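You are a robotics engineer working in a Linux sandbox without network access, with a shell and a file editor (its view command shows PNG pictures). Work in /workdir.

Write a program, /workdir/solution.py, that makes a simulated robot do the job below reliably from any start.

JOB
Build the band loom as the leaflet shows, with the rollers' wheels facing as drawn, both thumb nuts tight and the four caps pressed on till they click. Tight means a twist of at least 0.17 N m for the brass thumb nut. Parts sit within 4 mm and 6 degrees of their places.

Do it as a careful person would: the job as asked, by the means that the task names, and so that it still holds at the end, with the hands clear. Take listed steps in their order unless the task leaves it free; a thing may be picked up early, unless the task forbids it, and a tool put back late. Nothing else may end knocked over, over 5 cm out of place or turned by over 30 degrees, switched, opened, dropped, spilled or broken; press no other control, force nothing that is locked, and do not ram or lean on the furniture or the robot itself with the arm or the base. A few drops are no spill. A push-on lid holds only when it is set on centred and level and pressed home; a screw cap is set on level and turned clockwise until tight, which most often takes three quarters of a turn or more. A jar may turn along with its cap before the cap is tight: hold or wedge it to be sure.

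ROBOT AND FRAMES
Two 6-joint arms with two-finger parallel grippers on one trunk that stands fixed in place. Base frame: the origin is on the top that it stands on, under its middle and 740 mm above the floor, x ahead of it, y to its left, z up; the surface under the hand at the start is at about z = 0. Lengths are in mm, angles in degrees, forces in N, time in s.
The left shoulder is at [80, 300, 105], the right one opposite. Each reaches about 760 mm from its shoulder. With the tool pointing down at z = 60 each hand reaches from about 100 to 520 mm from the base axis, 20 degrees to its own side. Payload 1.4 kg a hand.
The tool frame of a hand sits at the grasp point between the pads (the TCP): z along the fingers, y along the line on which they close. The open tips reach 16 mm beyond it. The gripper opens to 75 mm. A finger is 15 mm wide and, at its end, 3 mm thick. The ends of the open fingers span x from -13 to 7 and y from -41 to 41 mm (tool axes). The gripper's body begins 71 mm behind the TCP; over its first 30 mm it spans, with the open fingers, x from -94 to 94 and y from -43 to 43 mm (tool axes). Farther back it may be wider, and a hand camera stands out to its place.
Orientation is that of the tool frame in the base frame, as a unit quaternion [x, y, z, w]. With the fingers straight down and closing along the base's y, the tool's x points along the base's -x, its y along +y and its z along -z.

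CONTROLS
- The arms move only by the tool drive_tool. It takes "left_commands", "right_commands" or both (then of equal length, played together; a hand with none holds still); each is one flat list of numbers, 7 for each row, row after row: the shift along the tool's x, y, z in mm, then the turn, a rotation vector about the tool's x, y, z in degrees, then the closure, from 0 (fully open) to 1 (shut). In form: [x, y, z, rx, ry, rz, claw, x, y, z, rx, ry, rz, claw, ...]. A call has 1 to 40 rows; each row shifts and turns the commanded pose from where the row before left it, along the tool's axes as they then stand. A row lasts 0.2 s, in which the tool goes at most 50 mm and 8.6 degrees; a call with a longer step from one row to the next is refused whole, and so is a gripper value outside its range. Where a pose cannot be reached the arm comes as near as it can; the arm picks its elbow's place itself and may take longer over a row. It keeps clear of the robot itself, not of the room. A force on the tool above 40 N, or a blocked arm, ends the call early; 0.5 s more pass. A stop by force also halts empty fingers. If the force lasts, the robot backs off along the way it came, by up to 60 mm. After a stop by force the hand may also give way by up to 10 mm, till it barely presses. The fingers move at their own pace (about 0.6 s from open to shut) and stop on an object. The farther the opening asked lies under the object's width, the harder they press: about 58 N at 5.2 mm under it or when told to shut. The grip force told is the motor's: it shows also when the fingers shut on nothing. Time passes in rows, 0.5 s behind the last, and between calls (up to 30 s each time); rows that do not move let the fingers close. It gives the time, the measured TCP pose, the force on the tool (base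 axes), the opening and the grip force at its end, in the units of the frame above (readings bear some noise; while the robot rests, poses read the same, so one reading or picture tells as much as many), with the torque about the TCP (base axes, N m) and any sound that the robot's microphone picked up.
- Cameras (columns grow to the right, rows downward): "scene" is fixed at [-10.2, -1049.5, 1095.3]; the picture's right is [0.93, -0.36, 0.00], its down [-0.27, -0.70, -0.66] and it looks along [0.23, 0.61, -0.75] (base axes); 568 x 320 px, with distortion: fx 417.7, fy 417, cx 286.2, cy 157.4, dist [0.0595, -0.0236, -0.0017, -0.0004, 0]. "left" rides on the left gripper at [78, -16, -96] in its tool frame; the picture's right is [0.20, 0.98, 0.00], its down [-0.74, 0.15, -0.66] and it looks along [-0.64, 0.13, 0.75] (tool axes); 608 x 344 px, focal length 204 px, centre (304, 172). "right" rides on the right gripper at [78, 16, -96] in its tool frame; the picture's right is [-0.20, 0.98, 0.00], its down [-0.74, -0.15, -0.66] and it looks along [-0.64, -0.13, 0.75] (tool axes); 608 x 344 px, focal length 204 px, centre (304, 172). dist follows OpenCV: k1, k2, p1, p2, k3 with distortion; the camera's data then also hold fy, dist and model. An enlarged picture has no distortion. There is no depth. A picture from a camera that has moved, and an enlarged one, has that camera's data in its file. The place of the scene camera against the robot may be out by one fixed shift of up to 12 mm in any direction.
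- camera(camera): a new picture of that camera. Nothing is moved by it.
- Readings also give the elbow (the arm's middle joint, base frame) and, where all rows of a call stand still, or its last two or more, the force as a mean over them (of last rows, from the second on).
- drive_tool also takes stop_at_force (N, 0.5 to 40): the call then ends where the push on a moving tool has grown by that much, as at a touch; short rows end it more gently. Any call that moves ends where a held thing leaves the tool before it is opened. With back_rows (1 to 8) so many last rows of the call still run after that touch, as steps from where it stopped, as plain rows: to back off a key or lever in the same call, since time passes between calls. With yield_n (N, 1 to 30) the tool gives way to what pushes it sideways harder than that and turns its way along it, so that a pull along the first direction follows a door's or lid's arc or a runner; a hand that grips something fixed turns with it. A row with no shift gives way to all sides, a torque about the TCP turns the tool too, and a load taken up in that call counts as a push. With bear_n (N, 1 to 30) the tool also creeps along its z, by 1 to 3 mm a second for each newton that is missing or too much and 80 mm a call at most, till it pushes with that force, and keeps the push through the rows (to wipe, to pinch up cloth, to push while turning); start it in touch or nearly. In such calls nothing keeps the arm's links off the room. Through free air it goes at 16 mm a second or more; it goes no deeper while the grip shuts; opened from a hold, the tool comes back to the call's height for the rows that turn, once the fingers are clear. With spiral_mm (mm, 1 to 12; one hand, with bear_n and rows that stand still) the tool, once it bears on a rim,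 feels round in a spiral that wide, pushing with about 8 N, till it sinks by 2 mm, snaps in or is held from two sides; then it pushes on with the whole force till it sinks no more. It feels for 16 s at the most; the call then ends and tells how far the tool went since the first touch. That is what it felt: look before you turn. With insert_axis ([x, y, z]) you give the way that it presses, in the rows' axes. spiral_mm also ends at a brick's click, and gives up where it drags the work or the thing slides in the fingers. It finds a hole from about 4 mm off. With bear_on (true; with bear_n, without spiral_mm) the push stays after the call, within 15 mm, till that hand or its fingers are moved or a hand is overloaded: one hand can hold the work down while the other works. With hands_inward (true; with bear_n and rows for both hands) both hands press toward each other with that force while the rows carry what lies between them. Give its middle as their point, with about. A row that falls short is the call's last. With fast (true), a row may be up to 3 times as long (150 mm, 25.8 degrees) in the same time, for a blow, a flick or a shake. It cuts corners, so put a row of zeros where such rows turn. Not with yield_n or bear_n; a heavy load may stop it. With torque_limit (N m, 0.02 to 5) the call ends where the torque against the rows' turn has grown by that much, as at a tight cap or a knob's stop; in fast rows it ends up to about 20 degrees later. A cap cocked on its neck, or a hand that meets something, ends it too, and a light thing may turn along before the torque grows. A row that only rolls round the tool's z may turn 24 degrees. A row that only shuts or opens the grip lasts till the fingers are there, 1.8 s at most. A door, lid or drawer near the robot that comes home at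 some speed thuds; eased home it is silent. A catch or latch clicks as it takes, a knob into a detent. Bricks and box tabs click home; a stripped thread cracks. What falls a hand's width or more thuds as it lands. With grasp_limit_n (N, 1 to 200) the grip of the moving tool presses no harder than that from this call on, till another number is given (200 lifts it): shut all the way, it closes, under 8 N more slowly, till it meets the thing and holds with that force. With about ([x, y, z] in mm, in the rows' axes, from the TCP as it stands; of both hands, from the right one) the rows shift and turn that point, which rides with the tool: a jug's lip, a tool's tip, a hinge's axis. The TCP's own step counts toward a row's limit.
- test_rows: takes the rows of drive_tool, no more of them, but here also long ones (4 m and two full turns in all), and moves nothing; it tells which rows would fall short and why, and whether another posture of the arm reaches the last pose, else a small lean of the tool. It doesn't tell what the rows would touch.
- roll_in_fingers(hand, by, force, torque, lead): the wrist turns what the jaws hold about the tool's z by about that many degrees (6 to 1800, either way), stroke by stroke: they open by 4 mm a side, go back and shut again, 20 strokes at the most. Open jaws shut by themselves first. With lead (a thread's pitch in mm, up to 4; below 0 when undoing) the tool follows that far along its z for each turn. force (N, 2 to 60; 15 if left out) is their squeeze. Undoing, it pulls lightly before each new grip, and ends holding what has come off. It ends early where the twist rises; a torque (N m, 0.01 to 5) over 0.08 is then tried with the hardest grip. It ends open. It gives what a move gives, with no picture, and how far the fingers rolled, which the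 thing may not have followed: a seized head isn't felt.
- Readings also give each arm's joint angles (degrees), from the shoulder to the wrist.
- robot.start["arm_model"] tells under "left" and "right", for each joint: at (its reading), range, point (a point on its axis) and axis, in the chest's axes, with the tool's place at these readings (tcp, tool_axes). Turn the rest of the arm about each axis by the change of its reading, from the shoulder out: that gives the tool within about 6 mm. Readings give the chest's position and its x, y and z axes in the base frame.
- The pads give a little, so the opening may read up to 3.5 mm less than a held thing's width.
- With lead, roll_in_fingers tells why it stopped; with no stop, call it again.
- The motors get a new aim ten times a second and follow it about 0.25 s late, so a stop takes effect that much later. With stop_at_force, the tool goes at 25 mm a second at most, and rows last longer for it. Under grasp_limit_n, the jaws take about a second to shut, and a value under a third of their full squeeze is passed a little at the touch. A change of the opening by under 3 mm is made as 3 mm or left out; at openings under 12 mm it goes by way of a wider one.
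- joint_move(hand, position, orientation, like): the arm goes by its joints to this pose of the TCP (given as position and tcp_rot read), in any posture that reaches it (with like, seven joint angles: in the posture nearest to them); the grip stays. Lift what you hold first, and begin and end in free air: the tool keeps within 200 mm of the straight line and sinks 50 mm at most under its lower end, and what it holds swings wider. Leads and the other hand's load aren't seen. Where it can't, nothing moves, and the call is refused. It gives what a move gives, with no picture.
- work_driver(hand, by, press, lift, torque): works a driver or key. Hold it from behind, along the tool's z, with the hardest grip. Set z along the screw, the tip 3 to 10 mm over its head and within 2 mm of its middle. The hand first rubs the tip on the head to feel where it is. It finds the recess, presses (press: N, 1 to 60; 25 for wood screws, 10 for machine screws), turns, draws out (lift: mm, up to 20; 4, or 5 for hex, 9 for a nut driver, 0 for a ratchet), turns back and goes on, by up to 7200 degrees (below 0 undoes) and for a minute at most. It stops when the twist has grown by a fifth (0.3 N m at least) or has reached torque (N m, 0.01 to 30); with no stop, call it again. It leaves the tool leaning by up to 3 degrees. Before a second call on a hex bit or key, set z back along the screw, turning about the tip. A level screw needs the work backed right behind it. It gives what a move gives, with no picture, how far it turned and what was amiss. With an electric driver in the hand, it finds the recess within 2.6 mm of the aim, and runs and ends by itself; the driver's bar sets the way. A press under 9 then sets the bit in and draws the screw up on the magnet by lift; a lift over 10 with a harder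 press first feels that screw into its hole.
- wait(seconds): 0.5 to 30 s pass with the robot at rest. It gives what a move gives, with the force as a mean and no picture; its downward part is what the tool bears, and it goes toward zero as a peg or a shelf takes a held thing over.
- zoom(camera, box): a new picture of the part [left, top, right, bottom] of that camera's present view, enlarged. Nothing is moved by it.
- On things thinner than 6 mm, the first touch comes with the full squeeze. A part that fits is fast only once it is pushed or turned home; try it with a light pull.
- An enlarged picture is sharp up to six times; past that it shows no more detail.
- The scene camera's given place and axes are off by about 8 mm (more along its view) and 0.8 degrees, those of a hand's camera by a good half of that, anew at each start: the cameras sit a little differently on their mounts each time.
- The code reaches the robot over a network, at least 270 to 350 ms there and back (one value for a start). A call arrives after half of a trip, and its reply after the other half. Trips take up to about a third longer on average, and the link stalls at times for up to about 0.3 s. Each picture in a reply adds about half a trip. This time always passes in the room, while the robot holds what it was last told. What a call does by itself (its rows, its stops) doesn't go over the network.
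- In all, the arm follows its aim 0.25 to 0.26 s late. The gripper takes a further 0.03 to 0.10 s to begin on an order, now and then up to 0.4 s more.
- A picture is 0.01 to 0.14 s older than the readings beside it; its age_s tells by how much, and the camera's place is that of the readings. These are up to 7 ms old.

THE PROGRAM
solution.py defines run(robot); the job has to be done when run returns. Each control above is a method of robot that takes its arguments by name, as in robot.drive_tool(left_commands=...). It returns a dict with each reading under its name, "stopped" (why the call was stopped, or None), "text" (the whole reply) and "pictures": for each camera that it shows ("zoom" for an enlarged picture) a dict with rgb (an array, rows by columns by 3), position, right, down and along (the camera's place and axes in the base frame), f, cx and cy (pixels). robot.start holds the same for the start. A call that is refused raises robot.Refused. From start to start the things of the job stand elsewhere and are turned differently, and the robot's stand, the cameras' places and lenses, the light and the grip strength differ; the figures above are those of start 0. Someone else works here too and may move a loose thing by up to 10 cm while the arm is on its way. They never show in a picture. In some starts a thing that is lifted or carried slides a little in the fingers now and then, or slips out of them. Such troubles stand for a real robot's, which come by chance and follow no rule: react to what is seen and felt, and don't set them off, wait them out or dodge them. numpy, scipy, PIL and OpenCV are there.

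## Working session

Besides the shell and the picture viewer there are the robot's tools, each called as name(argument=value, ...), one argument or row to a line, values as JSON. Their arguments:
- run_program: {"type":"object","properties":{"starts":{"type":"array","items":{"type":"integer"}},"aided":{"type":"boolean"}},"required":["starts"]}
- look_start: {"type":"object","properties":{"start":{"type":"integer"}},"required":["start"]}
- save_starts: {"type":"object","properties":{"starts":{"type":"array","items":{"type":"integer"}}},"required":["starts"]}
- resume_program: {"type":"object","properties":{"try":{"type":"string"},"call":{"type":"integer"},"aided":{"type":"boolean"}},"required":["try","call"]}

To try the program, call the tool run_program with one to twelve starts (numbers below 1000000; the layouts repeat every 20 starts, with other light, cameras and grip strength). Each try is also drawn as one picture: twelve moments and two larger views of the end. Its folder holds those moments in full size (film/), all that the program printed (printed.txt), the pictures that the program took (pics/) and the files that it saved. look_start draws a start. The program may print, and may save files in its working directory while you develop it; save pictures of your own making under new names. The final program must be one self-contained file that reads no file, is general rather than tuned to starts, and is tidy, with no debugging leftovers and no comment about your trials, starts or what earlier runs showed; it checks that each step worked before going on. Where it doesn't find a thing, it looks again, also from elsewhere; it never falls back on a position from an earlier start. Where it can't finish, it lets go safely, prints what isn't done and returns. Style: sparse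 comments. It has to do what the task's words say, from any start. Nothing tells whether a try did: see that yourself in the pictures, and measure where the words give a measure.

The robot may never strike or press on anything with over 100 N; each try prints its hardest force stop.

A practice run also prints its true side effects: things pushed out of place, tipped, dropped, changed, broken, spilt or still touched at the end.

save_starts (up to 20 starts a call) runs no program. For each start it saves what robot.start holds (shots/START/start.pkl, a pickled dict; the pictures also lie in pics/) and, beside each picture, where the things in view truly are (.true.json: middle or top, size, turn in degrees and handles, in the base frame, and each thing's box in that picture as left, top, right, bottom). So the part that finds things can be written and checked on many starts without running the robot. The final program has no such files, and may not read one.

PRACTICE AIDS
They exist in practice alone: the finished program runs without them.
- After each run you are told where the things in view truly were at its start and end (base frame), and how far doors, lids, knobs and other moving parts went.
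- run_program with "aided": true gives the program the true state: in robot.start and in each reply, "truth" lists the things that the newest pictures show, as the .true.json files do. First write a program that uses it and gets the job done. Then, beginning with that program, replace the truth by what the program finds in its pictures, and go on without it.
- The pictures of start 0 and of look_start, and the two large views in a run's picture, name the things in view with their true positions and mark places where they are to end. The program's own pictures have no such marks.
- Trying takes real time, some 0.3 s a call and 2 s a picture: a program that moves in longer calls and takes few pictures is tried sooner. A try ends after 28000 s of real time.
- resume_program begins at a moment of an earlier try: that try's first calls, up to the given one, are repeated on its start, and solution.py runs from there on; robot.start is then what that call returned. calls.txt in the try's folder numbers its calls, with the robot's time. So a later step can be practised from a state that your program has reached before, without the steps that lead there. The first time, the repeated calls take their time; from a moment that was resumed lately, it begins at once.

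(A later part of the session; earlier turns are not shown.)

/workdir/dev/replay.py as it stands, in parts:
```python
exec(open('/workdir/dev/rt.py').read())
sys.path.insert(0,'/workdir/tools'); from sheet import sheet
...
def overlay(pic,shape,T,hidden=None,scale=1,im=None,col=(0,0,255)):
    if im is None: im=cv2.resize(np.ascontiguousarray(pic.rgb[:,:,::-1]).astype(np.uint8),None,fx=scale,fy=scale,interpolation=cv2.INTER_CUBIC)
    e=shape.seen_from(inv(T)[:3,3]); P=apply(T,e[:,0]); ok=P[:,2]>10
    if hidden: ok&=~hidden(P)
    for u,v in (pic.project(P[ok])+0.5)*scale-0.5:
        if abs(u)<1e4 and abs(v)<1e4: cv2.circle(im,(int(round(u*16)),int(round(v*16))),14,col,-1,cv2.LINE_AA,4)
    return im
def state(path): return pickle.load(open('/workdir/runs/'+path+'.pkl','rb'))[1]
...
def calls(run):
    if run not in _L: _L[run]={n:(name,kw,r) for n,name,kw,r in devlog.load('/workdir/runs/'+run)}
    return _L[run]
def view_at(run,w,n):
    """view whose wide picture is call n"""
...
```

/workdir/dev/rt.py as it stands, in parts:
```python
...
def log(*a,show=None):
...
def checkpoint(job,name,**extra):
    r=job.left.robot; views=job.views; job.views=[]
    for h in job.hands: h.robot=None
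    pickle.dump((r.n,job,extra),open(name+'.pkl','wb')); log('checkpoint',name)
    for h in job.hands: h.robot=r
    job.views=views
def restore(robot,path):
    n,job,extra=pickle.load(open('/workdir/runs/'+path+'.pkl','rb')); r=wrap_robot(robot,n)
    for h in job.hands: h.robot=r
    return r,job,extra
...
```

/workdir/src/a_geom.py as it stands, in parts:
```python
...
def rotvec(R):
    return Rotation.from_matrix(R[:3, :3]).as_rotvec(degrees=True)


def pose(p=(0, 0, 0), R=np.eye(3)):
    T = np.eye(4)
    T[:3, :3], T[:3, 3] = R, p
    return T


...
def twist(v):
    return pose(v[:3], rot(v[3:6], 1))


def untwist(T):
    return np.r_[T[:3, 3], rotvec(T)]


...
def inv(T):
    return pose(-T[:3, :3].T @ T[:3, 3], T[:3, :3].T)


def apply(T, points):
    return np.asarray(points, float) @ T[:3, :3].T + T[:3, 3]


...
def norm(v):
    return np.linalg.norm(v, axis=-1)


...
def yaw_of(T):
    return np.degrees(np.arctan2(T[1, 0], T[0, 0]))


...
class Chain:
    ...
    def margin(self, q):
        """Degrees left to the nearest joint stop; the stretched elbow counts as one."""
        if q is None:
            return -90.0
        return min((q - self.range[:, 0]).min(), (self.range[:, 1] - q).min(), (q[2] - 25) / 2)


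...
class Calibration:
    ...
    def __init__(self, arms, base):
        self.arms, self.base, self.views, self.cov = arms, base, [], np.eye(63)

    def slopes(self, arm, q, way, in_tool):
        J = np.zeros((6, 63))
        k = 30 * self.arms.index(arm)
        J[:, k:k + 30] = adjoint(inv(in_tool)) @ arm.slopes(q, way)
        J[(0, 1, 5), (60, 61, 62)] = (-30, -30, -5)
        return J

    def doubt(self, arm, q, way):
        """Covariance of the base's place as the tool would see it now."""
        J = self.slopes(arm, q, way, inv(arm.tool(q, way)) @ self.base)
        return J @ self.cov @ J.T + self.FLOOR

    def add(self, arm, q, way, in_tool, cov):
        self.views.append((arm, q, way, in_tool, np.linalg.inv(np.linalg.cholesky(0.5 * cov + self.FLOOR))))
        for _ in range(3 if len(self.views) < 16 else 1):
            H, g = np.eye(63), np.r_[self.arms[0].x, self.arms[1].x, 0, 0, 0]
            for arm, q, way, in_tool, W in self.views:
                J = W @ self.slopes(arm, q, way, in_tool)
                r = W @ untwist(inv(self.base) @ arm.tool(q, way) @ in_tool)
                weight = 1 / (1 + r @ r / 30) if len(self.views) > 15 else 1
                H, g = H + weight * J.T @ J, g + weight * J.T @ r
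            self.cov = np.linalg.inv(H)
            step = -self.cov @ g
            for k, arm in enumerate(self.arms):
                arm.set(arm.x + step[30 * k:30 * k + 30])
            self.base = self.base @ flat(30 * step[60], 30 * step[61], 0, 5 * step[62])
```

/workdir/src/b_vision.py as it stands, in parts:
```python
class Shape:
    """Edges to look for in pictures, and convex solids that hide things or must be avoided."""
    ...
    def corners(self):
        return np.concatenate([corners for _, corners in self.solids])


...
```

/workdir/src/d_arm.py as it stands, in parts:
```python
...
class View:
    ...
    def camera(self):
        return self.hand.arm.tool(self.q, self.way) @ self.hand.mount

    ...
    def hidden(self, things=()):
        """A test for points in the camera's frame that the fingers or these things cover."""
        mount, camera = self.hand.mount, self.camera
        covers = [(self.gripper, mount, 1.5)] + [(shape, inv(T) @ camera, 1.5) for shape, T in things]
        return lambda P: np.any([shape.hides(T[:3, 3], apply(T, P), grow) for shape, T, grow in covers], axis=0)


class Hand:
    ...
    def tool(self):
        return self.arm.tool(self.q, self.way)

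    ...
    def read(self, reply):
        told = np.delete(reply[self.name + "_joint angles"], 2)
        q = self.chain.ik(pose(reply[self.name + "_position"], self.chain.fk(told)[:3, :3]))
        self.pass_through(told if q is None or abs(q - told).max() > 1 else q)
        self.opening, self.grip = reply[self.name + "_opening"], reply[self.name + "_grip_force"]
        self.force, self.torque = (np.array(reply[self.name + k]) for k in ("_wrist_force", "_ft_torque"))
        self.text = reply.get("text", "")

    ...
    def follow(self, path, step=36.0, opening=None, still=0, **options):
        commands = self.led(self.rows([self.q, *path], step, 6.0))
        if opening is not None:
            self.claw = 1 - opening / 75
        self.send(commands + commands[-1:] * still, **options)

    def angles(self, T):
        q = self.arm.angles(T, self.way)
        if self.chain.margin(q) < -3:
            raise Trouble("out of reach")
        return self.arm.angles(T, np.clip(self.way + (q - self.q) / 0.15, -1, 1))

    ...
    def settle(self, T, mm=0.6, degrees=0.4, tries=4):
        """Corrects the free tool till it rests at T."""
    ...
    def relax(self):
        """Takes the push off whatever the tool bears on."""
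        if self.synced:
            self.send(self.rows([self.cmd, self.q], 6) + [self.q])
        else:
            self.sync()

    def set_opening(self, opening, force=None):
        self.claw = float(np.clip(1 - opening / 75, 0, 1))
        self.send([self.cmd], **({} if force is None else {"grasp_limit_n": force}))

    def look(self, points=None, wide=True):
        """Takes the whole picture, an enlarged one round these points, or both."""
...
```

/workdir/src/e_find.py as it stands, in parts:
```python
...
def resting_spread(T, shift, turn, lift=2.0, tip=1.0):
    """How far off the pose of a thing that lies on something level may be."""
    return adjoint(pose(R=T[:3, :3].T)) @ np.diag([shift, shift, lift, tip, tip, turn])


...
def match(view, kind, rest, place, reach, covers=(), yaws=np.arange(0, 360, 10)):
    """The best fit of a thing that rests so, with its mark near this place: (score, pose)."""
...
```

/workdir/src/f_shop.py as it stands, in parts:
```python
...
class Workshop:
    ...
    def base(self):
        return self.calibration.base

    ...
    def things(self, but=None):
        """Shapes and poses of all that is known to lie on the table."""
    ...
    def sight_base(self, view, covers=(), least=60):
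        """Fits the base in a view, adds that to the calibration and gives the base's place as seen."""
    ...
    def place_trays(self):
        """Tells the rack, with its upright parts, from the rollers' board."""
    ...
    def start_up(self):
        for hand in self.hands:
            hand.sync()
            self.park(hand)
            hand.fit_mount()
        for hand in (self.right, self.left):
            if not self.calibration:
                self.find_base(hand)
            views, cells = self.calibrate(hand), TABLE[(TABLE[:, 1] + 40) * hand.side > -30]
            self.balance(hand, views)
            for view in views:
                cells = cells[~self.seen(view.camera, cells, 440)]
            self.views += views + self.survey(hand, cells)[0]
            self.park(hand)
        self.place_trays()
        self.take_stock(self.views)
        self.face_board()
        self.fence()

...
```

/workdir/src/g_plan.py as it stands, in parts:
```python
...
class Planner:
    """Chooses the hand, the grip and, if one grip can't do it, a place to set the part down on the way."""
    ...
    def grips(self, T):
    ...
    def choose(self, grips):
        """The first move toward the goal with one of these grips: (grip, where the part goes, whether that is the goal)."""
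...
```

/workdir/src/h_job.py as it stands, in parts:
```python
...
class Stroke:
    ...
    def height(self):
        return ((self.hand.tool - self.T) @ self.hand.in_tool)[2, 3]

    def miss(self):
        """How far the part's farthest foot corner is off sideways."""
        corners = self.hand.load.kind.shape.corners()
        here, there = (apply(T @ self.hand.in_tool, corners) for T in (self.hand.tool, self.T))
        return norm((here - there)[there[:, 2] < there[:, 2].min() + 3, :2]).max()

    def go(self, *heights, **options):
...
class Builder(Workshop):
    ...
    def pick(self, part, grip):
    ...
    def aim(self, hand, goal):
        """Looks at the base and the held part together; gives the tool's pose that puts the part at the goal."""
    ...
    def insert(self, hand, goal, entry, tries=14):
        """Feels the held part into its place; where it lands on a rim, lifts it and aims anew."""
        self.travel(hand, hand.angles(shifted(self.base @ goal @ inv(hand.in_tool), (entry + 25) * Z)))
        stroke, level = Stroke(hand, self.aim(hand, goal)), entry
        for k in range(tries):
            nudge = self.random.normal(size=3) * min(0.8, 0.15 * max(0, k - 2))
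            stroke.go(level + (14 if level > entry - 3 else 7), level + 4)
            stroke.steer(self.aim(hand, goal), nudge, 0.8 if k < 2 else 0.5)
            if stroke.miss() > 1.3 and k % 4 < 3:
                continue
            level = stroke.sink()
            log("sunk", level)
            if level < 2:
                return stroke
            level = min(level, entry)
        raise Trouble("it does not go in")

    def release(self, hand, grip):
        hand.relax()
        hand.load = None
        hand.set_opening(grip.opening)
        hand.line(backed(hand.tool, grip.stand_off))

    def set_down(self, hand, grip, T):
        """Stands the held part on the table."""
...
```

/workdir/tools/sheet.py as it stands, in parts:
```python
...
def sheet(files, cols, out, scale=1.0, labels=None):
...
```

View /workdir/view/s.png

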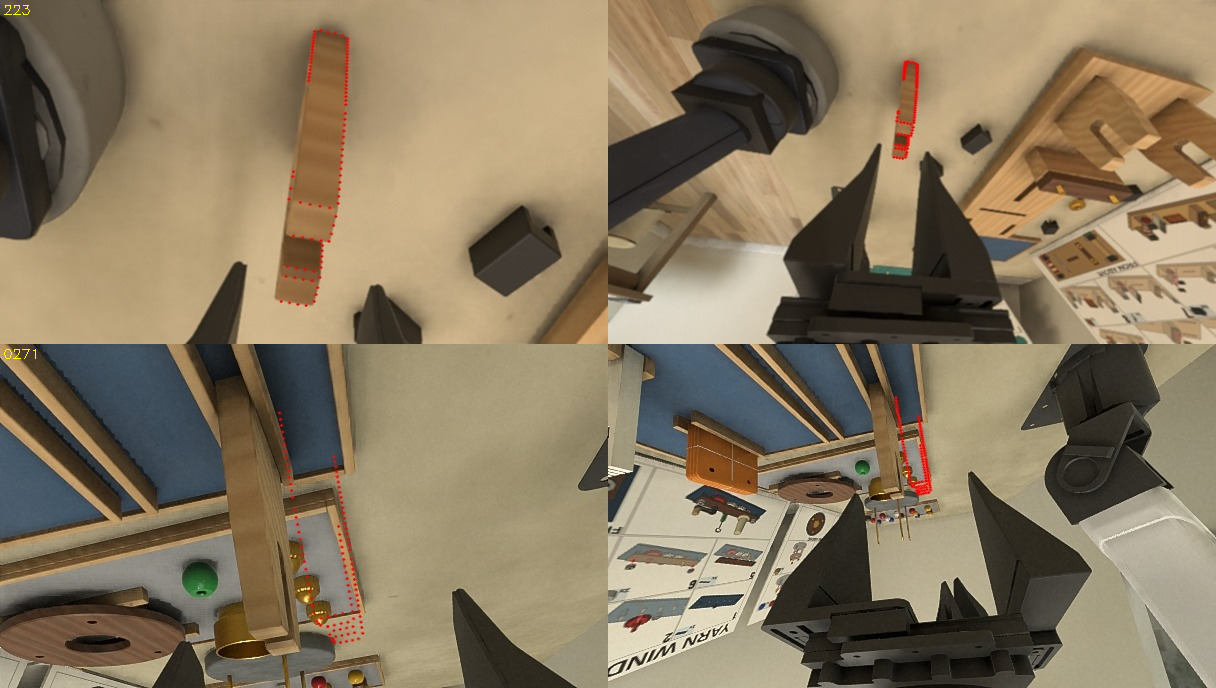

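```bash
cd /workdir && grep -E " part " runs/020*/log.txt | cut -c1-110; cat > dev/t25.py <<'EOF'
exec(open('/workdir/dev/replay.py').read())
w=state('020_start9/post2'); v=view_at('020_start9',w,271)
print(v.q, v.hand.tool[:3,3], w.base[:3,3], yaw_of(w.base))
p=[p for p in w.parts if p.kind is POST and p.goal is None][0]; print(p.pose[:3,3],yaw_of(p.pose))
s,T=match(v,POST,POST.rests[0],p.pose[:3,3]*(1,1,0)+8*Z,40,(),np.arange(0,180,6)); print(s,T[:3,3],yaw_of(T))
loaded=Shape(rounding=0.2).add(RACK.shape,np.eye(4)).add(RAILS,np.eye(4)).add(POST.shape,inv(w.rack)@p.pose).add(PACK.shape,dict(RACK_LAYOUT)[PACK])
f=Fit(v.pictures,loaded,inv(v.camera)@w.rack,np.diag([15,15,8,2,2,3.]),v.hidden()); print(f.score,untwist(inv(w.rack)@v.camera@f.pose))
sheet([overlay(pic,loaded,f.pose,v.hidden()) for pic in v.pictures],2,'/workdir/view/s.png',1.0,['a','b'])
for h in w.hands: print(h.arm.x.reshape(5,6))
print(np.sqrt(np.diag(w.calibration.doubt(v.hand.arm,v.q,v.way))))
EOF
python3 dev/t25.py
```

```text
57 part bar 1.0 91 0.97 [-0.32 -0.05 -0.36  0.22  0.05  0.01]
60 part bar 1.0 106 0.96 [0.06 0.44 0.15 0.27 0.1  0.08]
103 part post 0.95 85 0.98 [-1.36  3.25 -0.21  0.06  0.07 -0.69]
106 part post 0.94 50 0.99 [-0.18  0.53 -0.31  0.02  0.05  0.26]
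146 part post 0.97 107 0.98 [-2.2   6.69 -0.5   0.06  0.11 -0.35]
149 part post 0.97 62 0.97 [-0.12  0.08 -0.4   0.05  0.04 -0.1 ]
201 part post 0.96 110 0.99 [ 6.3  10.78  1.13 -0.07  0.09 -0.82]
204 part post 0.86 71 0.99 [ 0.16  0.38  0.71  0.41  0.08 -0.04]
223 part post 1.0 79 1.0 [-1.47 -0.31 -1.77 -0.21 -0.2   0.17]
227 part post 1.0 77 1.0 [ 2.17 -1.72 -0.01 -0.15  0.23 -0.06]
230 part post 0.99 98 1.0 [ 0.46  0.04  0.68 -0.12  0.22  0.21]
271 part post 0.44 106 0.18 [ 3.59 -8.6  -2.62  0.44 -0.03  4.22]
[ 67.37  37.52  60.47  43.72  74.58 -13.23] [254.09 207.32 119.54] [ 342.12 -102.59    0.  ] -90.91190272967579
[262.09 263.23  54.  ] -92.1336271477616
0.9019011561852245 [276.33 253.74  52.57] 87.33754561987986
0.7713498622589532 [12.23 13.71 -1.34 -0.57 -2.61 -0.31]
[[ 1.2  -0.66  0.38  0.57 -1.1  -0.06]
 [ 0.32  0.19  0.49  0.01 -0.23 -0.12]
 [ 0.48 -0.36  0.01  0.5   0.93 -0.44]
 [ 0.    0.47 -0.89 -0.83  0.    0.  ]
 [ 0.31  1.16  0.21  0.39 -1.   -0.24]]
[[ 0.53 -0.37  0.6   0.13 -0.72  0.08]
 [-0.19  0.06  1.15 -0.16  0.58 -1.3 ]
 [ 0.68  0.02  0.23  0.25 -0.52 -0.91]
 [ 0.    0.83 -1.62  0.48  0.    0.  ]
 [ 0.76  1.    0.12 -1.09 -0.05 -0.35]]
[0.79 0.78 0.59 0.14 0.14 0.09]
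```

View /workdir/view/s.png

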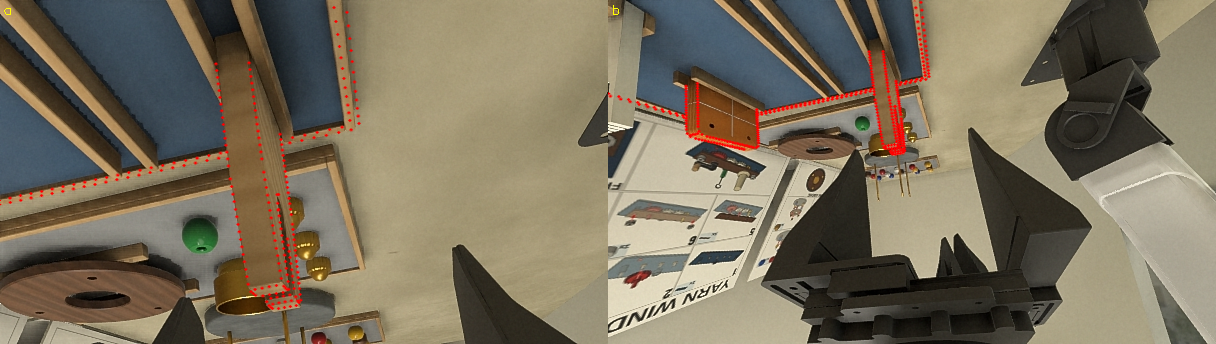

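```bash
cd /workdir && python3 - <<'EOF'
s=open('src/a_geom.py').read()
s=s.replace('''        self.arms, self.base, self.views, self.cov = arms, base, [], np.eye(63)
''','''        self.arms, self.base, self.views, self.cov, self.anchored = arms, base, [], np.eye(63), False
''')
s=s.replace('''        J[(0, 1, 5), (60, 61, 62)] = (-30, -30, -5)
''','''        J[(0, 1, 5), (60, 61, 62)] = 0 if self.anchored else (-30, -30, -5)
''')
s=s.replace('''    def add(self, arm, q, way, in_tool, cov):
''','''    def add(self, arm, q, way, in_tool, cov):
        if any(view[0] is arm and abs(view[1] - q).max() < 8 for view in self.views):
            return
''')
open('src/a_geom.py','w').write(s)
s=open('src/f_shop.py').read()
s=s.replace('''        self.place_trays()
''','''        self.calibration.anchored = True
        self.place_trays()
''')
open('src/f_shop.py','w').write(s)
s=open('src/h_job.py').read()
s=s.replace("stroke.go(level + (14 if level > entry - 3 else 7), level + 4)","stroke.go(*level + np.array((18, 6) if level > entry - 3 else (8, 4)))")
s=s.replace("stroke.miss() > 1.3","stroke.miss() > 1.5")
open('src/h_job.py','w').write(s)
EOF
cat > dev/put.py <<'EOF'
def fetch(w,kind,goal):
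    part=min([p for p in w.parts if p.kind is kind and p.goal is None],key=lambda p:norm((p.pose-w.base@goal)[:3,3]))
    for _ in range(3):
        pl=Planner(w,part,goal); grip,T,final=pl.choose(pl.grips(part.pose)); hand=grip.hand
        w.pick(part,grip)
        if final: break
        w.set_down(hand,grip,T)
    return part,grip,inv(w.base)@T
def extra(hand): return [l for l in hand.text.split('\n') if l and not l.startswith(('left','right_','right j','chest','time'))]
def placed(w,hand,part,goal):
    kind=part.kind
    view=hand.look(apply(w.base@goal,kind.shape.corners()*1.3))
    base=w.sight_base(view,w.things()[1:])
    if base is None: base=w.base
    fit=Fit(view.pictures,kind.shape,inv(view.camera)@base@goal,resting_spread(goal,1,1,5,1),view.hidden(w.things(part)))
    log('placed',kind.name,fit.score,fit.count,untwist(inv(base)@view.camera@fit.pose),show=(view,fit))
    part.goal=inv(base)@view.camera@fit.pose
def put(w,kind,goal,entry,deep=0):
    part,grip,goal=fetch(w,kind,goal); hand=grip.hand
    s=w.insert(hand,goal,entry)
    for z in range(-14,-14-deep,-6):
        s.go(z); log('deep',z,s.height(),hand.force,extra(hand))
    w.release(hand,grip); part.goal=goal
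    placed(w,hand,part,goal)
EOF
cat > solution.py <<'EOF'
exec(open('/workdir/dev/rt.py').read()); exec(open('/workdir/dev/put.py').read())
def run(robot):
    robot,w,_=restore(robot,'013_start9/up'); w.calibration.anchored=True
    put(w,BAR,pose((-66,0,71.3)),20.7); checkpoint(w,'bar')
    part,grip,goal=fetch(w,NUT,pose((-66,-34,89.6))); hand=grip.hand
    s=w.insert(hand,goal,2.8); s.go(-4); w.aim(hand,goal)
    checkpoint(w,'nuton',part=part,grip=grip,goal=goal,T=s.T)
    for k in range(4):
        r=robot.roll_in_fingers(hand=hand.name,by=360,force=15,torque=0.25,lead=1.0); hand.read(r)
        log('roll',s.height(),s.miss(),hand.q,hand.opening,hand.torque,extra(hand))
        view=hand.look(apply(w.base@goal,NUT.shape.corners()*2))
        base=w.sight_base(view,w.things()[1:])
        fit=Fit(view.pictures,NUT.shape,inv(view.camera)@base@goal,resting_spread(goal,1,.1,5,1),view.hidden(w.things(part)))
        log('nut',fit.score,fit.count,untwist(inv(base)@view.camera@fit.pose),show=(view,fit))
EOF
```

```text
(no output)
```

resume_program(
  try="runs/013_start9",
  call=54,
)

```text
start 9: the program ran to its end; ended at 340 s after 78 calls; force stops 0; side effects: lm nut0 is still touched; picture: runs/021_start9/film.png
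truly, at the start (base frame, mm): notched loom post middle [262.0, 266.0, 54.0], turned -92.0 degrees; notched loom post middle [327.0, 264.0, 54.0], turned -92.0 degrees; notched loom post middle [259.0, 184.0, 54.0], turned -92.0 degrees; green cloth roller middle [316.0, -336.0, 30.0], turned -89.0 degrees; red warp roller middle [317.0, -408.0, 30.0], turned -89.0 degrees; white warp comb middle [433.0, 171.0, 47.0], turned -92.0 degrees; orange card pack middle [427.0, 255.0, 37.0], turned -92.0 degrees; brown clamp bar middle [324.0, -510.0, 6.0], turned 129.0 degrees; black post cap middle [182.0, -102.0, 10.0], turned 143.0 degrees; black post cap middle [221.0, -36.0, 10.0], turned -115.0 degrees; black post cap middle [508.0, -82.0, 10.0], turned -157.0 degrees; black post cap middle [479.0, -220.0, 10.0], turned 112.0 degrees; brass thumb nut middle [467.0, -134.0, 7.0], turned -159.0 degrees; brass thumb nut middle [478.0, -510.0, 7.0], turned 5.0 degrees; blue parts rack middle [365.0, 221.0, 10.0], turned -92.0 degrees; blue parts board middle [373.0, -371.0, 16.0], turned -89.0 degrees
truly, at the end (base frame, mm): notched loom post middle [262.0, 266.0, 54.0], turned -92.0 degrees; notched loom post middle [327.0, 264.0, 54.0], turned -92.0 degrees; notched loom post middle [259.0, 184.0, 54.0], turned -92.0 degrees; notched loom post middle [324.0, 182.0, 54.0], turned -92.0 degrees; green cloth roller middle [316.0, -336.0, 30.0], turned -89.0 degrees; red warp roller middle [317.0, -408.0, 30.0], turned -89.0 degrees; white warp comb middle [433.0, 171.0, 47.0], turned -92.0 degrees; orange card pack middle [427.0, 255.0, 37.0], turned -92.0 degrees; brown clamp bar middle [333.0, -24.0, 73.0], turned 90.0 degrees; black post cap middle [182.0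, -102.0, 10.0], turned 143.0 degrees; black post cap middle [221.0, -36.0, 10.0], turned -115.0 degrees; black post cap middle [508.0, -82.0, 10.0], turned -157.0 degrees; black post cap middle [479.0, -220.0, 10.0], turned 112.0 degrees; brass thumb nut middle [298.0, -24.0, 91.0], turned 18.0 degrees; brass thumb nut middle [478.0, -510.0, 7.0], turned 5.0 degrees; loom base middle [332.0, -90.0, 44.0], turned -90.0 degrees
truly, parts that move: teal kit box left back ear turns from 90 (shut) to 0 (open) degrees: 0 at the start, 0 to 0 on the way, 0 at the end
```

```bash
cd /workdir && grep -v -E "^[0-9]+ (sight|load|arrived|settled|part)" runs/021*/log.txt | cut -c1-330
```

```text
54 plan bar right final 4.1 tilt 8 w 22
67 shut 20.9 56.2 [-0.03  0.31  0.51 -0.02 -0.07  0.02]
73 off [ 3.84 -0.15 45.32  0.11 -0.26  0.12]
76 off [ 1.53  2.35 20.8   0.98  0.73  0.13]
76 steer 20.8 miss 2.94
79 off [ 0.1   0.62 25.67  0.15 -0.03  0.13]
79 steer 25.67 miss 0.7
80   sink 25.67 14.19 0.43 [2.9 4.  1. ]
81   sink 14.19 1.92 0.37 [3.9 3.2 1.6]
82   sink 1.92 -0.99 0.29 [4.4 4.7 5.3]
82 sunk -0.99
87 placed bar 0.93 120 [ -66.05   -0.57   71.29    0.19   -0.94 -179.93]
87 checkpoint bar
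87 plan nut right final 2.9 tilt 0 w 25
100 shut 23.5 56.1 [-0.12 -0.2   1.45 -0.08 -0.13 -0.2 ]
106 off [-1.71  5.99 25.74  0.46  0.43  0.36]
109 off [-2.17  5.64  7.74  0.35  0.53  0.37]
109 steer 7.73 miss 6.14
112 off [-1.41  1.19  4.18  0.04  0.47  0.11]
112 steer 4.17 miss 1.9
115 off [-0.58 -0.11  7.51 -0.04  0.34  0.03]
115 steer 7.51 miss 0.64
116   sink 7.51 -0.38 0.66 [2.6 4.3 3.3]
117   sink -0.38 -0.55 2.02 [2.5 6.  5.7]
117 sunk -0.55
120 off [ 0.61 -1.08  0.02  0.   -0.11  0.07]
120 checkpoint nuton
121 roll -6.4 12.49 [ 41.42  16.24  92.42  72.74  88.1  117.52] 24.3 [-0.05 -0.05 -0.05] ['fingers rolled: 213.0', 'strokes: 5', 'stopped: the arm has no room for the strokes']
123 nut 0.98 49 [-66.79 -33.99  88.64  -0.32  -0.06 120.  ]
124 roll -7.5 13.11 [ 41.34  16.22  92.83  72.05  87.2  117.54] 24.5 [-0.03  0.06  0.04] ['fingers rolled: 3.0', 'strokes: 3', 'stopped: the arm has no room for the strokes']
126 nut 0.98 49 [-66.85 -34.19  88.42  -0.38  -0.1  120.  ]
127 roll -7.42 12.62 [ 40.99  16.38  92.67  72.26  86.7  117.39] 24.3 [-0.11 -0.03  0.01] ['fingers rolled: 3.0', 'strokes: 3', 'stopped: the arm has no room for the strokes']
129 nut 0.96 49 [-66.88 -34.12  88.32  -0.41  -0.07 120.  ]
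130 roll -7.4 18.26 [ 40.79  17.83  91.03  71.84  85.6  106.89] 24.2 [-0.12  0.    0.07] ['fingers rolled: 3.0', 'strokes: 3', 'stopped: the arm has no room for the strokes']
132 nut 0.98 48 [-66.83 -34.31  88.06  -0.41  -0.23 120.  ]
```

```bash
cd /workdir && cat > solution.py <<'EOF'
exec(open('/workdir/dev/rt.py').read()); exec(open('/workdir/dev/put.py').read())
def run(robot):
    robot,w,e=restore(robot,'021_start9/nuton'); part,grip,goal=e['part'],e['grip'],e['goal']; hand=grip.hand
    log('range',hand.chain.range.ravel(),'q',hand.q,'in_tool',untwist(hand.in_tool))
    c=(e['T']@hand.in_tool)[:3,3].copy(); zb=c[2]-89.6; z=89.6
    tool=lambda a,z: pose((c[0],c[1],zb+z+14.2),rot(Z,a)@DOWN)
    ok=[a for a in range(-180,180,10) if hand.chain.margin(hand.arm.angles(tool(a,86)))>4]; log('ok',ok)
    a=yaw_of(hand.tool@pose(R=DOWN)); log('now',a)
    ys=np.arange(a-260,a+261,5); m=np.array([hand.chain.margin(hand.arm.angles(tool(y,86)))>4 for y in ys]); i=j=52
    while m[i-1]: i-=1
    while m[j+1]: j+=1
    mid=(ys[i]+ys[j])/2; half=min(75,(ys[j]-ys[i])/2); hi,lo=mid+half,mid-half; log('span',ys[i],ys[j],hi,lo)
    def arc(a0,a1,z0,z1,**o):
        n=int(np.ceil(abs(a1-a0)/5.5))+1
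        hand.follow([hand.arm.angles(tool(a,h),hand.way) for a,h in zip(np.linspace(a0,a1,n),np.linspace(z0,z1,n))][1:],**o)
    def see():
        view=hand.look(apply(w.base@goal,NUT.shape.corners()*2))
        base=w.sight_base(view,w.things()[1:])
        g=pose((-66,-34,z))
        fit=Fit(view.pictures,NUT.shape,inv(view.camera)@base@g,resting_spread(g,1,.1,2,1),view.hidden(w.things(part)))
        P=inv(base)@view.camera@fit.pose
        log('nut',fit.score,fit.count,untwist(P)[:5],'tcp',(inv(base)@hand.tool)[:3,3],show=(view,fit)); return P[2,3]
    # first turn while still held
    arc(a,lo,z-4,z-5); a=lo; total=0; hand.relax(); hand.load=None; part.goal=goal
    for k in range(14):
        hand.set_opening(40); arc(a,hi,z,z); hand.settle(tool(hi,z),1,1,2); z=see()
        hand.set_opening(0,20); t0=hand.torque.copy(); log('shut',hand.opening,hand.grip,t0)
        for a0,a1 in zip(np.linspace(hi,lo,4)[:-1],np.linspace(hi,lo,4)[1:]):
            arc(a0,a1,z-1,z-1); a=a1
            log('  turn',a1,'lag',hand.cmd-hand.q,'tq',hand.torque,'F',hand.force,'off',(hand.tool-tool(a1,z))[:3,3],extra(hand))
        hand.relax()
        if abs((hand.cmd-hand.q)[5])>3: break
EOF
```

```text
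(no output)
```

resume_program(
  try="runs/021_start9",
  call=120,
)

```text
start 9: the program crashed; ended at 568 s after 156 calls; force stops 0; side effects: none; picture: runs/022_start9/film.png
truly, at the start (base frame, mm): notched loom post middle [262.0, 266.0, 54.0], turned -92.0 degrees; notched loom post middle [327.0, 264.0, 54.0], turned -92.0 degrees; notched loom post middle [259.0, 184.0, 54.0], turned -92.0 degrees; green cloth roller middle [316.0, -336.0, 30.0], turned -89.0 degrees; red warp roller middle [317.0, -408.0, 30.0], turned -89.0 degrees; white warp comb middle [433.0, 171.0, 47.0], turned -92.0 degrees; orange card pack middle [427.0, 255.0, 37.0], turned -92.0 degrees; brown clamp bar middle [324.0, -510.0, 6.0], turned 129.0 degrees; black post cap middle [182.0, -102.0, 10.0], turned 143.0 degrees; black post cap middle [221.0, -36.0, 10.0], turned -115.0 degrees; black post cap middle [508.0, -82.0, 10.0], turned -157.0 degrees; black post cap middle [479.0, -220.0, 10.0], turned 112.0 degrees; brass thumb nut middle [467.0, -134.0, 7.0], turned -159.0 degrees; brass thumb nut middle [478.0, -510.0, 7.0], turned 5.0 degrees; blue parts rack middle [365.0, 221.0, 10.0], turned -92.0 degrees; blue parts board middle [373.0, -371.0, 16.0], turned -89.0 degrees
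truly, at the end (base frame, mm): notched loom post middle [262.0, 266.0, 54.0], turned -92.0 degrees; notched loom post middle [327.0, 264.0, 54.0], turned -92.0 degrees; notched loom post middle [259.0, 184.0, 54.0], turned -92.0 degrees; notched loom post middle [324.0, 182.0, 54.0], turned -92.0 degrees; green cloth roller middle [316.0, -336.0, 30.0], turned -89.0 degrees; red warp roller middle [317.0, -408.0, 30.0], turned -89.0 degrees; white warp comb middle [433.0, 171.0, 47.0], turned -92.0 degrees; orange card pack middle [427.0, 255.0, 37.0], turned -92.0 degrees; brown clamp bar middle [341.0, -21.0, 73.0], turned 87.0 degrees; black post cap middle [182.0, -102.0, 10.0], turned 143.0 degrees; black post cap middle [221.0, -36.0, 10.0], turned -115.0 degrees; black post cap middle [508.0, -82.0, 10.0], turned -157.0 degrees; black post cap middle [479.0, -220.0, 10.0], turned 112.0 degrees; brass thumb nut middle [308.0, -19.0, 85.0], turned -144.0 degrees; brass thumb nut middle [478.0, -510.0, 7.0], turned 5.0 degrees; loom base middle [339.0, -87.0, 44.0], turned -93.0 degrees
truly, parts that move: teal kit box left back ear turns from 90 (shut) to 0 (open) degrees: 0 at the start, 0 to 0 on the way, 0 at the end
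Traceback (most recent call last):
  File "solution.py", line 31, in run
    hand.relax()
    ~~~~~~~~~~^^
  File "built", line 812, in relax
  File "built", line 752, in send
built.Stopped: stopped in row 3 (right hand): the held thing left the tool; the commanded pose is now the measured one
```

```bash
cd /workdir && grep -v -E "^[0-9]+ (sight|load|arrived|settled|part)" runs/022*/log.txt | cut -c1-230
```

```text
120 range [-148.  173.  -88.  118.    2.  175.  -88.   88.    2.  178. -118.  118.] q [  54.43   16.44   90.75   73.07   87.49 -107.32] in_tool [  -0.21    0.13    9.49 -166.22   68.85    0.58]
120 ok [-60, -50, -40, -30, -20, -10, 0, 10, 20, 30, 40, 50, 60, 70, 80, 90, 100, 110, 120, 130, 140, 150, 160, 170]
120 now 164.55
120 span -65.45 169.55 127.05 -22.95
128 nut 1.0 69 [-64.66 -33.75  88.92  -0.17   0.22] tcp [-65.63 -30.93 104.13]
129 shut 23.9 16.6 [-0.03 -0.03  0.  ]
130   turn 77.05 lag [-0.47  1.   -1.06 -0.06  0.31  0.64] tq [-0.01  0.11  0.08] F [-4.2 -4.2 -0.7] off [-3.11 -1.86 -0.02] []
131   turn 27.05 lag [-0.46 -0.54  0.69 -1.    0.81  0.54] tq [ 0.06 -0.02  0.06] F [2.2 4.1 3. ] off [-3.49 -0.01  0.3 ] []
132   turn -22.95 lag [-0.33 -0.57  0.67 -0.49  0.69  0.88] tq [-0.04  0.13  0.09] F [6.5 5.2 3.1] off [-3.24  2.14  0.26] []
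139 nut 0.99 68 [-64.85 -33.86  88.19  -0.08   0.22] tcp [-66.8  -30.24 105.11]
140 shut 24.0 17.1 [ 0.05  0.07 -0.03]
141   turn 77.05 lag [-0.34  0.7  -0.55 -0.26  0.29  0.92] tq [0.1  0.05 0.07] F [-6.2 -6.6  0. ] off [-2.5  -0.64  0.22] []
142   turn 27.05 lag [-0.34 -0.44  0.64 -0.64  0.33  0.97] tq [0.08 0.07 0.1 ] F [3.6 4.7 2.4] off [-2.49  0.67  0.51] []
143   turn -22.95 lag [-0.22 -0.75  0.97 -0.62  0.59  1.19] tq [ 0.   -0.01  0.08] F [2.6 4.1 1.5] off [-2.04  1.73  0.41] []
150 nut 1.0 69 [-64.85 -33.83  87.81  -0.12   0.28] tcp [-63.8  -30.79 102.95]
151 shut 23.8 16.4 [0.01 0.   0.09]
152   turn 77.05 lag [-0.32  0.28  0.13 -1.14  0.37  0.93] tq [ 0.05 -0.02  0.07] F [-5.1 -5.4  0.1] off [-2.48 -1.84  0.88] []
153   turn 27.05 lag [-0.45 -0.71  1.05 -1.28  1.01  0.86] tq [-0.01  0.06  0.08] F [-1.1  2.6  1.6] off [-3.39  0.08  0.79] []
154   turn -22.95 lag [-0.25 -1.11  1.5  -1.19  0.89  1.35] tq [-0.02 -0.02  0.09] F [3.7 5.4 2.6] off [-2.8   2.44  0.84] []
161 nut 1.0 69 [-64.88 -33.87  87.36  -0.15   0.24] tcp [-64.92 -29.7  103.76]
162 shut 23.8 16.5 [ 0.02 -0.05  0.06]
163   turn 77.05 lag [-0.21  0.35  0.22 -1.31  0.59  1.23] tq [0.03 0.06 0.05] F [-5.3 -3.7 -0.3] off [-2.04 -2.56  1.74] []
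164   turn 27.05 lag [-0.42 -1.16  1.87 -2.05  1.04  0.99] tq [0.09 0.05 0.07] F [-2.1 -1.2 -0.8] off [-3.43  0.03  1.66] []
165   turn -22.95 lag [-0.13 -0.86  1.27 -0.93  1.19  1.17] tq [-0.07  0.    0.07] F [4.4 5.7 2. ] off [-2.62  2.84  1.66] []
172 nut 0.98 66 [-64.83 -33.73  87.05  -0.1    0.31] tcp [-66.78 -27.39 105.16]
173 shut 24.0 16.2 [-0.01  0.1   0.05]
174   turn 77.05 lag [-0.27  0.13  0.72 -1.49  0.27  1.11] tq [0.   0.13 0.1 ] F [-4.2 -2.5  0.6] off [-1.69 -1.22  2.45] []
175   turn 27.05 lag [-0.47 -0.95  1.89 -1.78  0.77  0.94] tq [-0.08  0.05  0.09] F [2.1 5.5 3.3] off [-2.44  0.74  2.7 ] []
176   turn -22.95 lag [-0.2  -1.34  2.11 -1.6   0.89  1.21] tq [ 0.06 -0.02  0.08] F [-1.   0.   1.4] off [-1.88  2.89  2.11] []
183 nut 0.97 71 [-64.8  -33.84  86.54  -0.15   0.24] tcp [-62.69 -29.11 103.22]
184 shut 23.9 16.5 [0.   0.   0.04]
185   turn 77.05 lag [-0.13 -0.22  0.94 -1.94  0.32  1.16] tq [-0.05  0.14  0.05] F [-4.9 -5.1  0.1] off [-1.56 -2.73  1.45] []
186   turn 27.05 lag [-0.3  -1.72  2.59 -2.82  1.32  1.11] tq [0.11 0.06 0.11] F [1.  3.3 2. ] off [-3.61 -0.18  1.64] []
187   turn -22.95 lag [-0.28 -1.91  2.58 -2.09  1.19  1.53] tq [ 0.1  -0.06  0.08] F [2.4 4.6 1.4] off [-2.97  3.57  0.97] []
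194 nut 0.99 69 [-64.67 -33.71  86.41  -0.13   0.25] tcp [-63.14 -30.35 102.09]
195 shut 23.8 16.4 [ 0.02 -0.02 -0.01]
196   turn 77.05 lag [-0.1  -0.62  1.32 -2.21  0.73  1.23] tq [-0.03 -0.07  0.1 ] F [-7.  -6.1 -0.7] off [-1.17 -2.57  0.56] []
197   turn 27.05 lag [-0.33 -2.21  3.14 -3.08  1.18  1.38] tq [0.19 0.09 0.06] F [3.5 5.7 3. ] off [-2.7   0.33  0.88] []
198   turn -22.95 lag [-0.33 -2.63  3.53 -2.82  1.09  1.68] tq [ 0.16 -0.1   0.1 ] F [1.8 3.8 1.6] off [-2.35  4.08  0.7 ] []
205 nut 0.97 69 [-64.81 -33.73  85.87  -0.05   0.31] tcp [-62.64 -29.24 102.36]
206 shut 23.9 16.5 [-0.08  0.16 -0.05]
207   turn 77.05 lag [ 0.02 -1.    2.1  -2.74  0.53  1.28] tq [-0.01  0.02  0.1 ] F [-5.8 -6.4  0.6] off [-0.73 -1.61  1.6 ] []
208   turn 27.05 lag [-0.31 -2.32  3.5  -3.22  1.15  1.5 ] tq [-0.11  0.    0.08] F [0.5 3.8 1.2] off [-1.8   0.53  1.54] []
209   turn -22.95 lag [-0.29 -3.07  4.32 -3.37  0.79  1.92] tq [ 0.19 -0.01  0.08] F [1.5 4.  1.3] off [-0.94  3.79  1.18] []
216 nut 0.97 69 [-64.74 -33.76  85.64  -0.09   0.27] tcp [-64.6  -30.07 101.72]
217 shut 24.0 16.6 [-0.01 -0.1  -0.06]
218   turn 77.05 lag [-0.1  -1.4   2.7  -3.22  0.59  1.31] tq [0.03 0.12 0.08] F [-3.9 -3.4 -0.7] off [ 0.   -1.82  1.73] []
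219   turn 27.05 lag [-0.29 -2.47  3.69 -3.37  1.14  1.31] tq [0.05 0.04 0.08] F [3.2 4.2 2.5] off [-1.7   0.73  1.46] []
220   turn -22.95 lag [-0.09 -2.87  4.05 -3.    1.09  1.61] tq [0.04 0.02 0.1 ] F [3.6 6.9 2.4] off [-0.17  4.08  1.38] []
227 nut 0.97 69 [-64.8  -33.82  85.15   0.     0.27] tcp [-64.94 -29.44 101.37]
228 shut 24.1 15.8 [-0.06  0.11  0.02]
229   turn 77.05 lag [-0.01 -1.58  3.   -3.24  0.67  1.63] tq [-0.05 -0.17  0.09] F [-8.9 -6.6  0. ] off [ 0.98 -1.09  1.71] []
230   turn 27.05 lag [-0.29 -2.94  4.49 -3.89  1.01  1.41] tq [0.11 0.05 0.1 ] F [2.9 4.7 1.6] off [-0.8   1.15  1.86] []
231   turn -22.95 lag [-0.16 -3.19  4.62 -3.34  0.99  1.85] tq [0.03 0.05 0.08] F [4.9 6.3 2.4] off [0.34 4.59 1.78] []
238 nut 1.0 69 [-64.81 -33.75  84.64  -0.1    0.27] tcp [-64.18 -29.49 101.04]
239 shut 23.9 16.3 [-0.07  0.1   0.  ]
240   turn 77.05 lag [ 0.09 -1.55  3.1  -3.37  0.68  1.77] tq [-0.05  0.07  0.11] F [-3.4 -0.6 -0.6] off [ 1.69 -1.8   2.35] []
241   turn 27.05 lag [-0.33 -3.53  5.45 -4.77  0.91  1.47] tq [0.16 0.07 0.05] F [-0.1  2.6 -0.1] off [-0.68  1.17  2.47] []
242   turn -22.95 lag [-0.22 -3.17  4.73 -3.27  0.99  1.68] tq [ 0.11 -0.03  0.08] F [3.4 4.4 2.1] off [0.64 5.5  2.28] []
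249 nut 0.97 69 [-64.85 -33.71  84.19  -0.1    0.24] tcp [-64.64 -29.77  99.86]
250 shut 23.9 16.6 [-0.05  0.13 -0.03]
251   turn 77.05 lag [ 0.1  -2.3   4.   -3.92  0.58  1.65] tq [ 0.04 -0.11  0.1 ] F [-8.  -7.   0.7] off [ 2.6  -1.01  1.57] []
252   turn 27.05 lag [-0.15 -4.01  6.   -4.93  1.35  1.86] tq [0.13 0.07 0.05] F [3.1 4.7 2.4] off [0.52 1.95 1.77] []
253   turn -22.95 lag [-0.24 -3.9   5.6  -3.91  0.89  1.96] tq [ 0.12 -0.03  0.08] F [2.  4.9 1.3] off [1.35 5.8  1.53] []
260 nut 1.0 69 [-64.85 -33.81  83.75  -0.12   0.28] tcp [-64.9  -29.44 101.08]
261 shut 23.8 16.3 [0.   0.   0.01]
262   turn 77.05 lag [ 0.19 -2.96  5.16 -4.61  0.56  1.91] tq [ 0.02 -0.07  0.11] F [-7.9 -6.  -0.4] off [3.8  0.22 2.19] []
263   turn 27.05 lag [-0.22 -4.04  6.38 -4.89  0.95  1.69] tq [-0.02  0.13  0.1 ] F [5.3 6.8 3.3] off [2.11 2.77 2.77] []
264   turn -22.95 lag [-0.2  -4.45  6.56 -4.52  0.69  2.11] tq [ 0.18 -0.05  0.04] F [2.5 4.4 1.5] off [2.96 6.01 2.1 ] []
271 nut 0.99 70 [-64.89 -33.77  83.34  -0.04   0.25] tcp [-66.52 -29.12 100.2 ]
272 shut 23.9 16.0 [-0.13  0.1  -0.02]
273   turn 77.05 lag [ 0.22 -2.71  5.07 -4.28  0.65  1.99] tq [0.   0.16 0.1 ] F [-1.4 -0.2 -0.1] off [5.04 0.57 3.14] []
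274   turn 27.05 lag [-0.22 -4.46  7.13 -5.11  0.88  2.39] tq [0.1  0.09 0.13] F [0.9 1.8 1.2] off [3.73 3.68 2.98] []
275   turn -22.95 lag [-0.6  -4.22  6.39 -4.59  1.29  1.5 ] tq [-0.08  0.03  0.03] F [1.2 5.4 1.7] off [0.01 8.26 3.32] []
```

```bash
cd /workdir && cat > dev/t26.py <<'EOF'
exec(open('/workdir/dev/replay.py').read())
w=state('021_start9/nuton'); h=w.right; L=calls('022_start9')
T=h.chain.fk(h.cmd); T2=T.copy()
for n in sorted(L):
    name,kw,r=L[n]
    if name!='drive_tool': continue
    rows=np.reshape(kw['right_commands'],(-1,7))
    for row in rows:
        T=T@twist(row[:6]); T2=T2@pose(R=rot(row[3:6],1))@pose(row[:3])
    h.read(r); M=h.chain.fk(h.q)
    d=lambda T: np.r_[(M-T)[:3,3],M[:3,:3]@rotvec(inv(T)@M)]
    if n<146 or n>255: print(n,len(rows),'claw %.2f'%rows[-1,6],list(kw)[1:],'rz %.0f'%rows[:,5].sum(),'xy %.1f'%norm(rows[:,:2]).sum(),d(T),d(T2)[:3],h.force)
EOF
python3 dev/t26.py
```

```text
121 35 claw 1.00 [] rz 188 xy 23.8 [-0.75  1.19 -1.58 -0.06  0.32  1.04] [-1.35  1.04 -1.62] [3.5 3.9 2. ]
122 2 claw 1.00 [] rz -1 xy 1.3 [-0.2 -0.  -0.1  0.  -0.   0.2] [-0.78 -0.13 -0.14] [1.  2.4 0.8]
123 1 claw 0.47 [] rz 0 xy 0.0 [-0.2  -0.   -0.2  -0.06  0.07  0.2 ] [-0.78 -0.13 -0.24] [-0.3  0.3 -0.1]
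124 28 claw 0.47 [] rz -150 xy 15.0 [ 2.41 -2.25 -1.86 -0.55  0.34 -0.76] [ 1.61 -2.08 -1.97] [2.3 3.6 1.3]
125 2 claw 0.47 [] rz -1 xy 4.8 [-0.71 -4.53 -4.92 -0.86  0.9  -0.36] [-1.39 -4.36 -5.09] [-1.1 -0.8 -2.6]
126 2 claw 0.47 [] rz 2 xy 5.6 [-1.89 -2.09 -1.26 -0.08  0.42  0.44] [-2.46 -1.77 -1.43] [ 0.   0.2 -0.5]
129 1 claw 1.00 ['grasp_limit_n'] rz 0 xy 0.0 [-3.29 -4.19 -1.16 -0.51  0.85  0.24] [-3.86 -3.87 -1.33] [-1.1 -1.5  0.8]
130 10 claw 1.00 [] rz 50 xy 5.6 [-5.28 -1.12  2.03  0.12  0.3   1.1 ] [-5.67 -0.8   1.84] [-4.2 -4.2 -0.7]
131 10 claw 1.00 [] rz 50 xy 12.3 [-4.67  2.19  0.36 -0.01  1.16  1.  ] [-4.84  2.69 -0.05] [2.2 4.1 3. ]
132 10 claw 1.00 [] rz 50 xy 3.9 [-2.58  2.76  0.07  0.3   0.72  1.2 ] [-2.9   3.25 -0.37] [6.5 5.2 3.1]
133 2 claw 1.00 [] rz -1 xy 3.8 [-0.4   0.   -0.2   0.01  0.14 -0.  ] [-0.66  0.55 -0.69] [-0.6 -1.2 -0.5]
134 1 claw 0.47 [] rz 0 xy 0.0 [-0.5   0.1  -0.2   0.01  0.14 -0.  ] [-0.76  0.65 -0.69] [-0.3 -0.7 -0.4]
135 28 claw 0.47 [] rz -150 xy 12.6 [ 3.44 -2.54 -1.09 -0.62  0.19 -0.8 ] [ 2.85 -1.72 -1.68] [1.4 2.9 1.5]
136 2 claw 0.47 [] rz -0 xy 5.7 [ 2.03 -5.25  2.4  -0.18  0.05 -0.66] [ 1.46 -4.43  1.82] [-2.3 -3.5 -0.9]
137 2 claw 0.47 [] rz 0 xy 3.9 [ 2.93 -0.37  0.15 -0.06  0.54  0.06] [ 2.43  0.44 -0.42] [1.5 2.  0.8]
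140 1 claw 1.00 ['grasp_limit_n'] rz 0 xy 0.0 [-0.37 -2.57 -1.55 -0.63  0.95 -0.04] [-0.87 -1.76 -2.12] [-2.4 -3.6  0.4]
141 10 claw 1.00 [] rz 51 xy 8.6 [-3.69 -0.8   2.24  0.12  0.29  1.26] [-4.02  0.44  1.65] [-6.2 -6.6  0. ]
142 10 claw 1.00 [] rz 50 xy 12.6 [-2.07  1.29  0.28 -0.05  0.52  1.3 ] [-2.25  2.66 -0.53] [3.6 4.7 2.4]
143 10 claw 1.00 [] rz 50 xy 6.2 [-1.38  2.36  0.2   0.23  0.64  1.4 ] [-1.56  3.85 -0.69] [2.6 4.1 1.5]
144 2 claw 1.00 [] rz -1 xy 2.7 [-0.4   0.2   0.    0.01  0.14  0.1 ] [-0.53  1.73 -0.91] [-0.3  2.6  1.1]
145 1 claw 0.47 [] rz 0 xy 0.0 [-0.5   0.1   0.    0.01  0.14  0.1 ] [-0.63  1.63 -0.91] [-0.8 -0.9 -1.4]
256 29 claw 0.47 [] rz -149 xy 18.8 [11.89  3.39  0.93 -0.96  0.46  0.14] [ 9.47 18.08 -2.59] [4.7 5.  2.3]
257 2 claw 0.47 [] rz 1 xy 2.6 [12.12  3.18  0.79 -1.05  0.56  0.75] [ 9.72 17.84 -2.72] [2.3 4.7 1.1]
258 2 claw 0.47 [] rz -0 xy 0.1 [12.14  3.04  0.67 -1.03  0.59  0.75] [ 9.74 17.69 -2.84] [2.1 3.3 0.7]
261 1 claw 1.00 ['grasp_limit_n'] rz 0 xy 0.0 [ 9.64  1.14  0.27 -1.16  0.93  0.65] [ 7.24 15.79 -3.24] [-0.7 -2.3  1.2]
262 10 claw 1.00 [] rz 50 xy 8.3 [ 1.72  0.66  4.31 -1.41  1.98  1.69] [-0.73 16.01  0.8 ] [-7.9 -6.  -0.4]
263 11 claw 1.00 [] rz 50 xy 13.6 [ 0.84  5.04  2.95 -1.06  2.45  1.88] [-1.49 20.57 -0.68] [5.3 6.8 3.3]
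264 11 claw 1.00 [] rz 50 xy 7.4 [ 3.45  6.45  1.94 -0.96  2.22  2.28] [ 0.93 21.9  -1.66] [2.5 4.4 1.5]
265 3 claw 1.00 [] rz -2 xy 7.3 [ 0.6   0.3   0.9  -1.79  2.33  1.18] [-1.83 15.66 -2.58] [-6.4 -3.3 -5.3]
266 1 claw 0.47 [] rz 0 xy 0.0 [ 7.2   3.4   2.8  -0.73  1.25  0.78] [ 4.77 18.76 -0.68] [-1.4 -1.1 -1.2]
267 29 claw 0.47 [] rz -149 xy 20.0 [13.23  3.17  0.19 -0.7   0.51  0.15] [10.5  19.01 -3.08] [5.  5.7 1.6]
268 2 claw 0.47 [] rz 1 xy 2.7 [13.55  4.33  0.14 -0.75  0.8   0.69] [10.85 20.12 -3.09] [1.6 3.9 0.7]
269 2 claw 0.47 [] rz 0 xy 1.9 [12.69  5.22  0.17 -0.82  0.68  1.02] [10.   21.02 -3.06] [2.7 3.  1. ]
272 1 claw 1.00 ['grasp_limit_n'] rz 0 xy 0.0 [10.89  2.02  0.77 -1.33  1.18  0.72] [ 8.2  17.82 -2.46] [1.5 3.2 0.7]
273 10 claw 1.00 [] rz 50 xy 8.9 [ 2.42  1.51  5.2  -0.97  1.72  1.75] [-0.29 17.93  1.97] [-1.4 -0.2 -0.1]
274 11 claw 1.00 [] rz 50 xy 13.7 [ 2.59  5.78  3.13 -1.01  2.32  2.58] [ 0.05 22.42 -0.21] [0.9 1.8 1.2]
275 11 claw 1.00 [] rz 50 xy 9.1 [-0.15  9.25  3.25 -0.54  2.63  2.07] [-2.84 25.76 -0.03] [1.2 5.4 1.7]
276 3 claw 1.00 [] rz -2 xy 9.4 [8.9  6.2  6.8  0.27 0.39 0.87] [ 6.3  22.7   3.56] [-0.7  1.1 -0.1]
```

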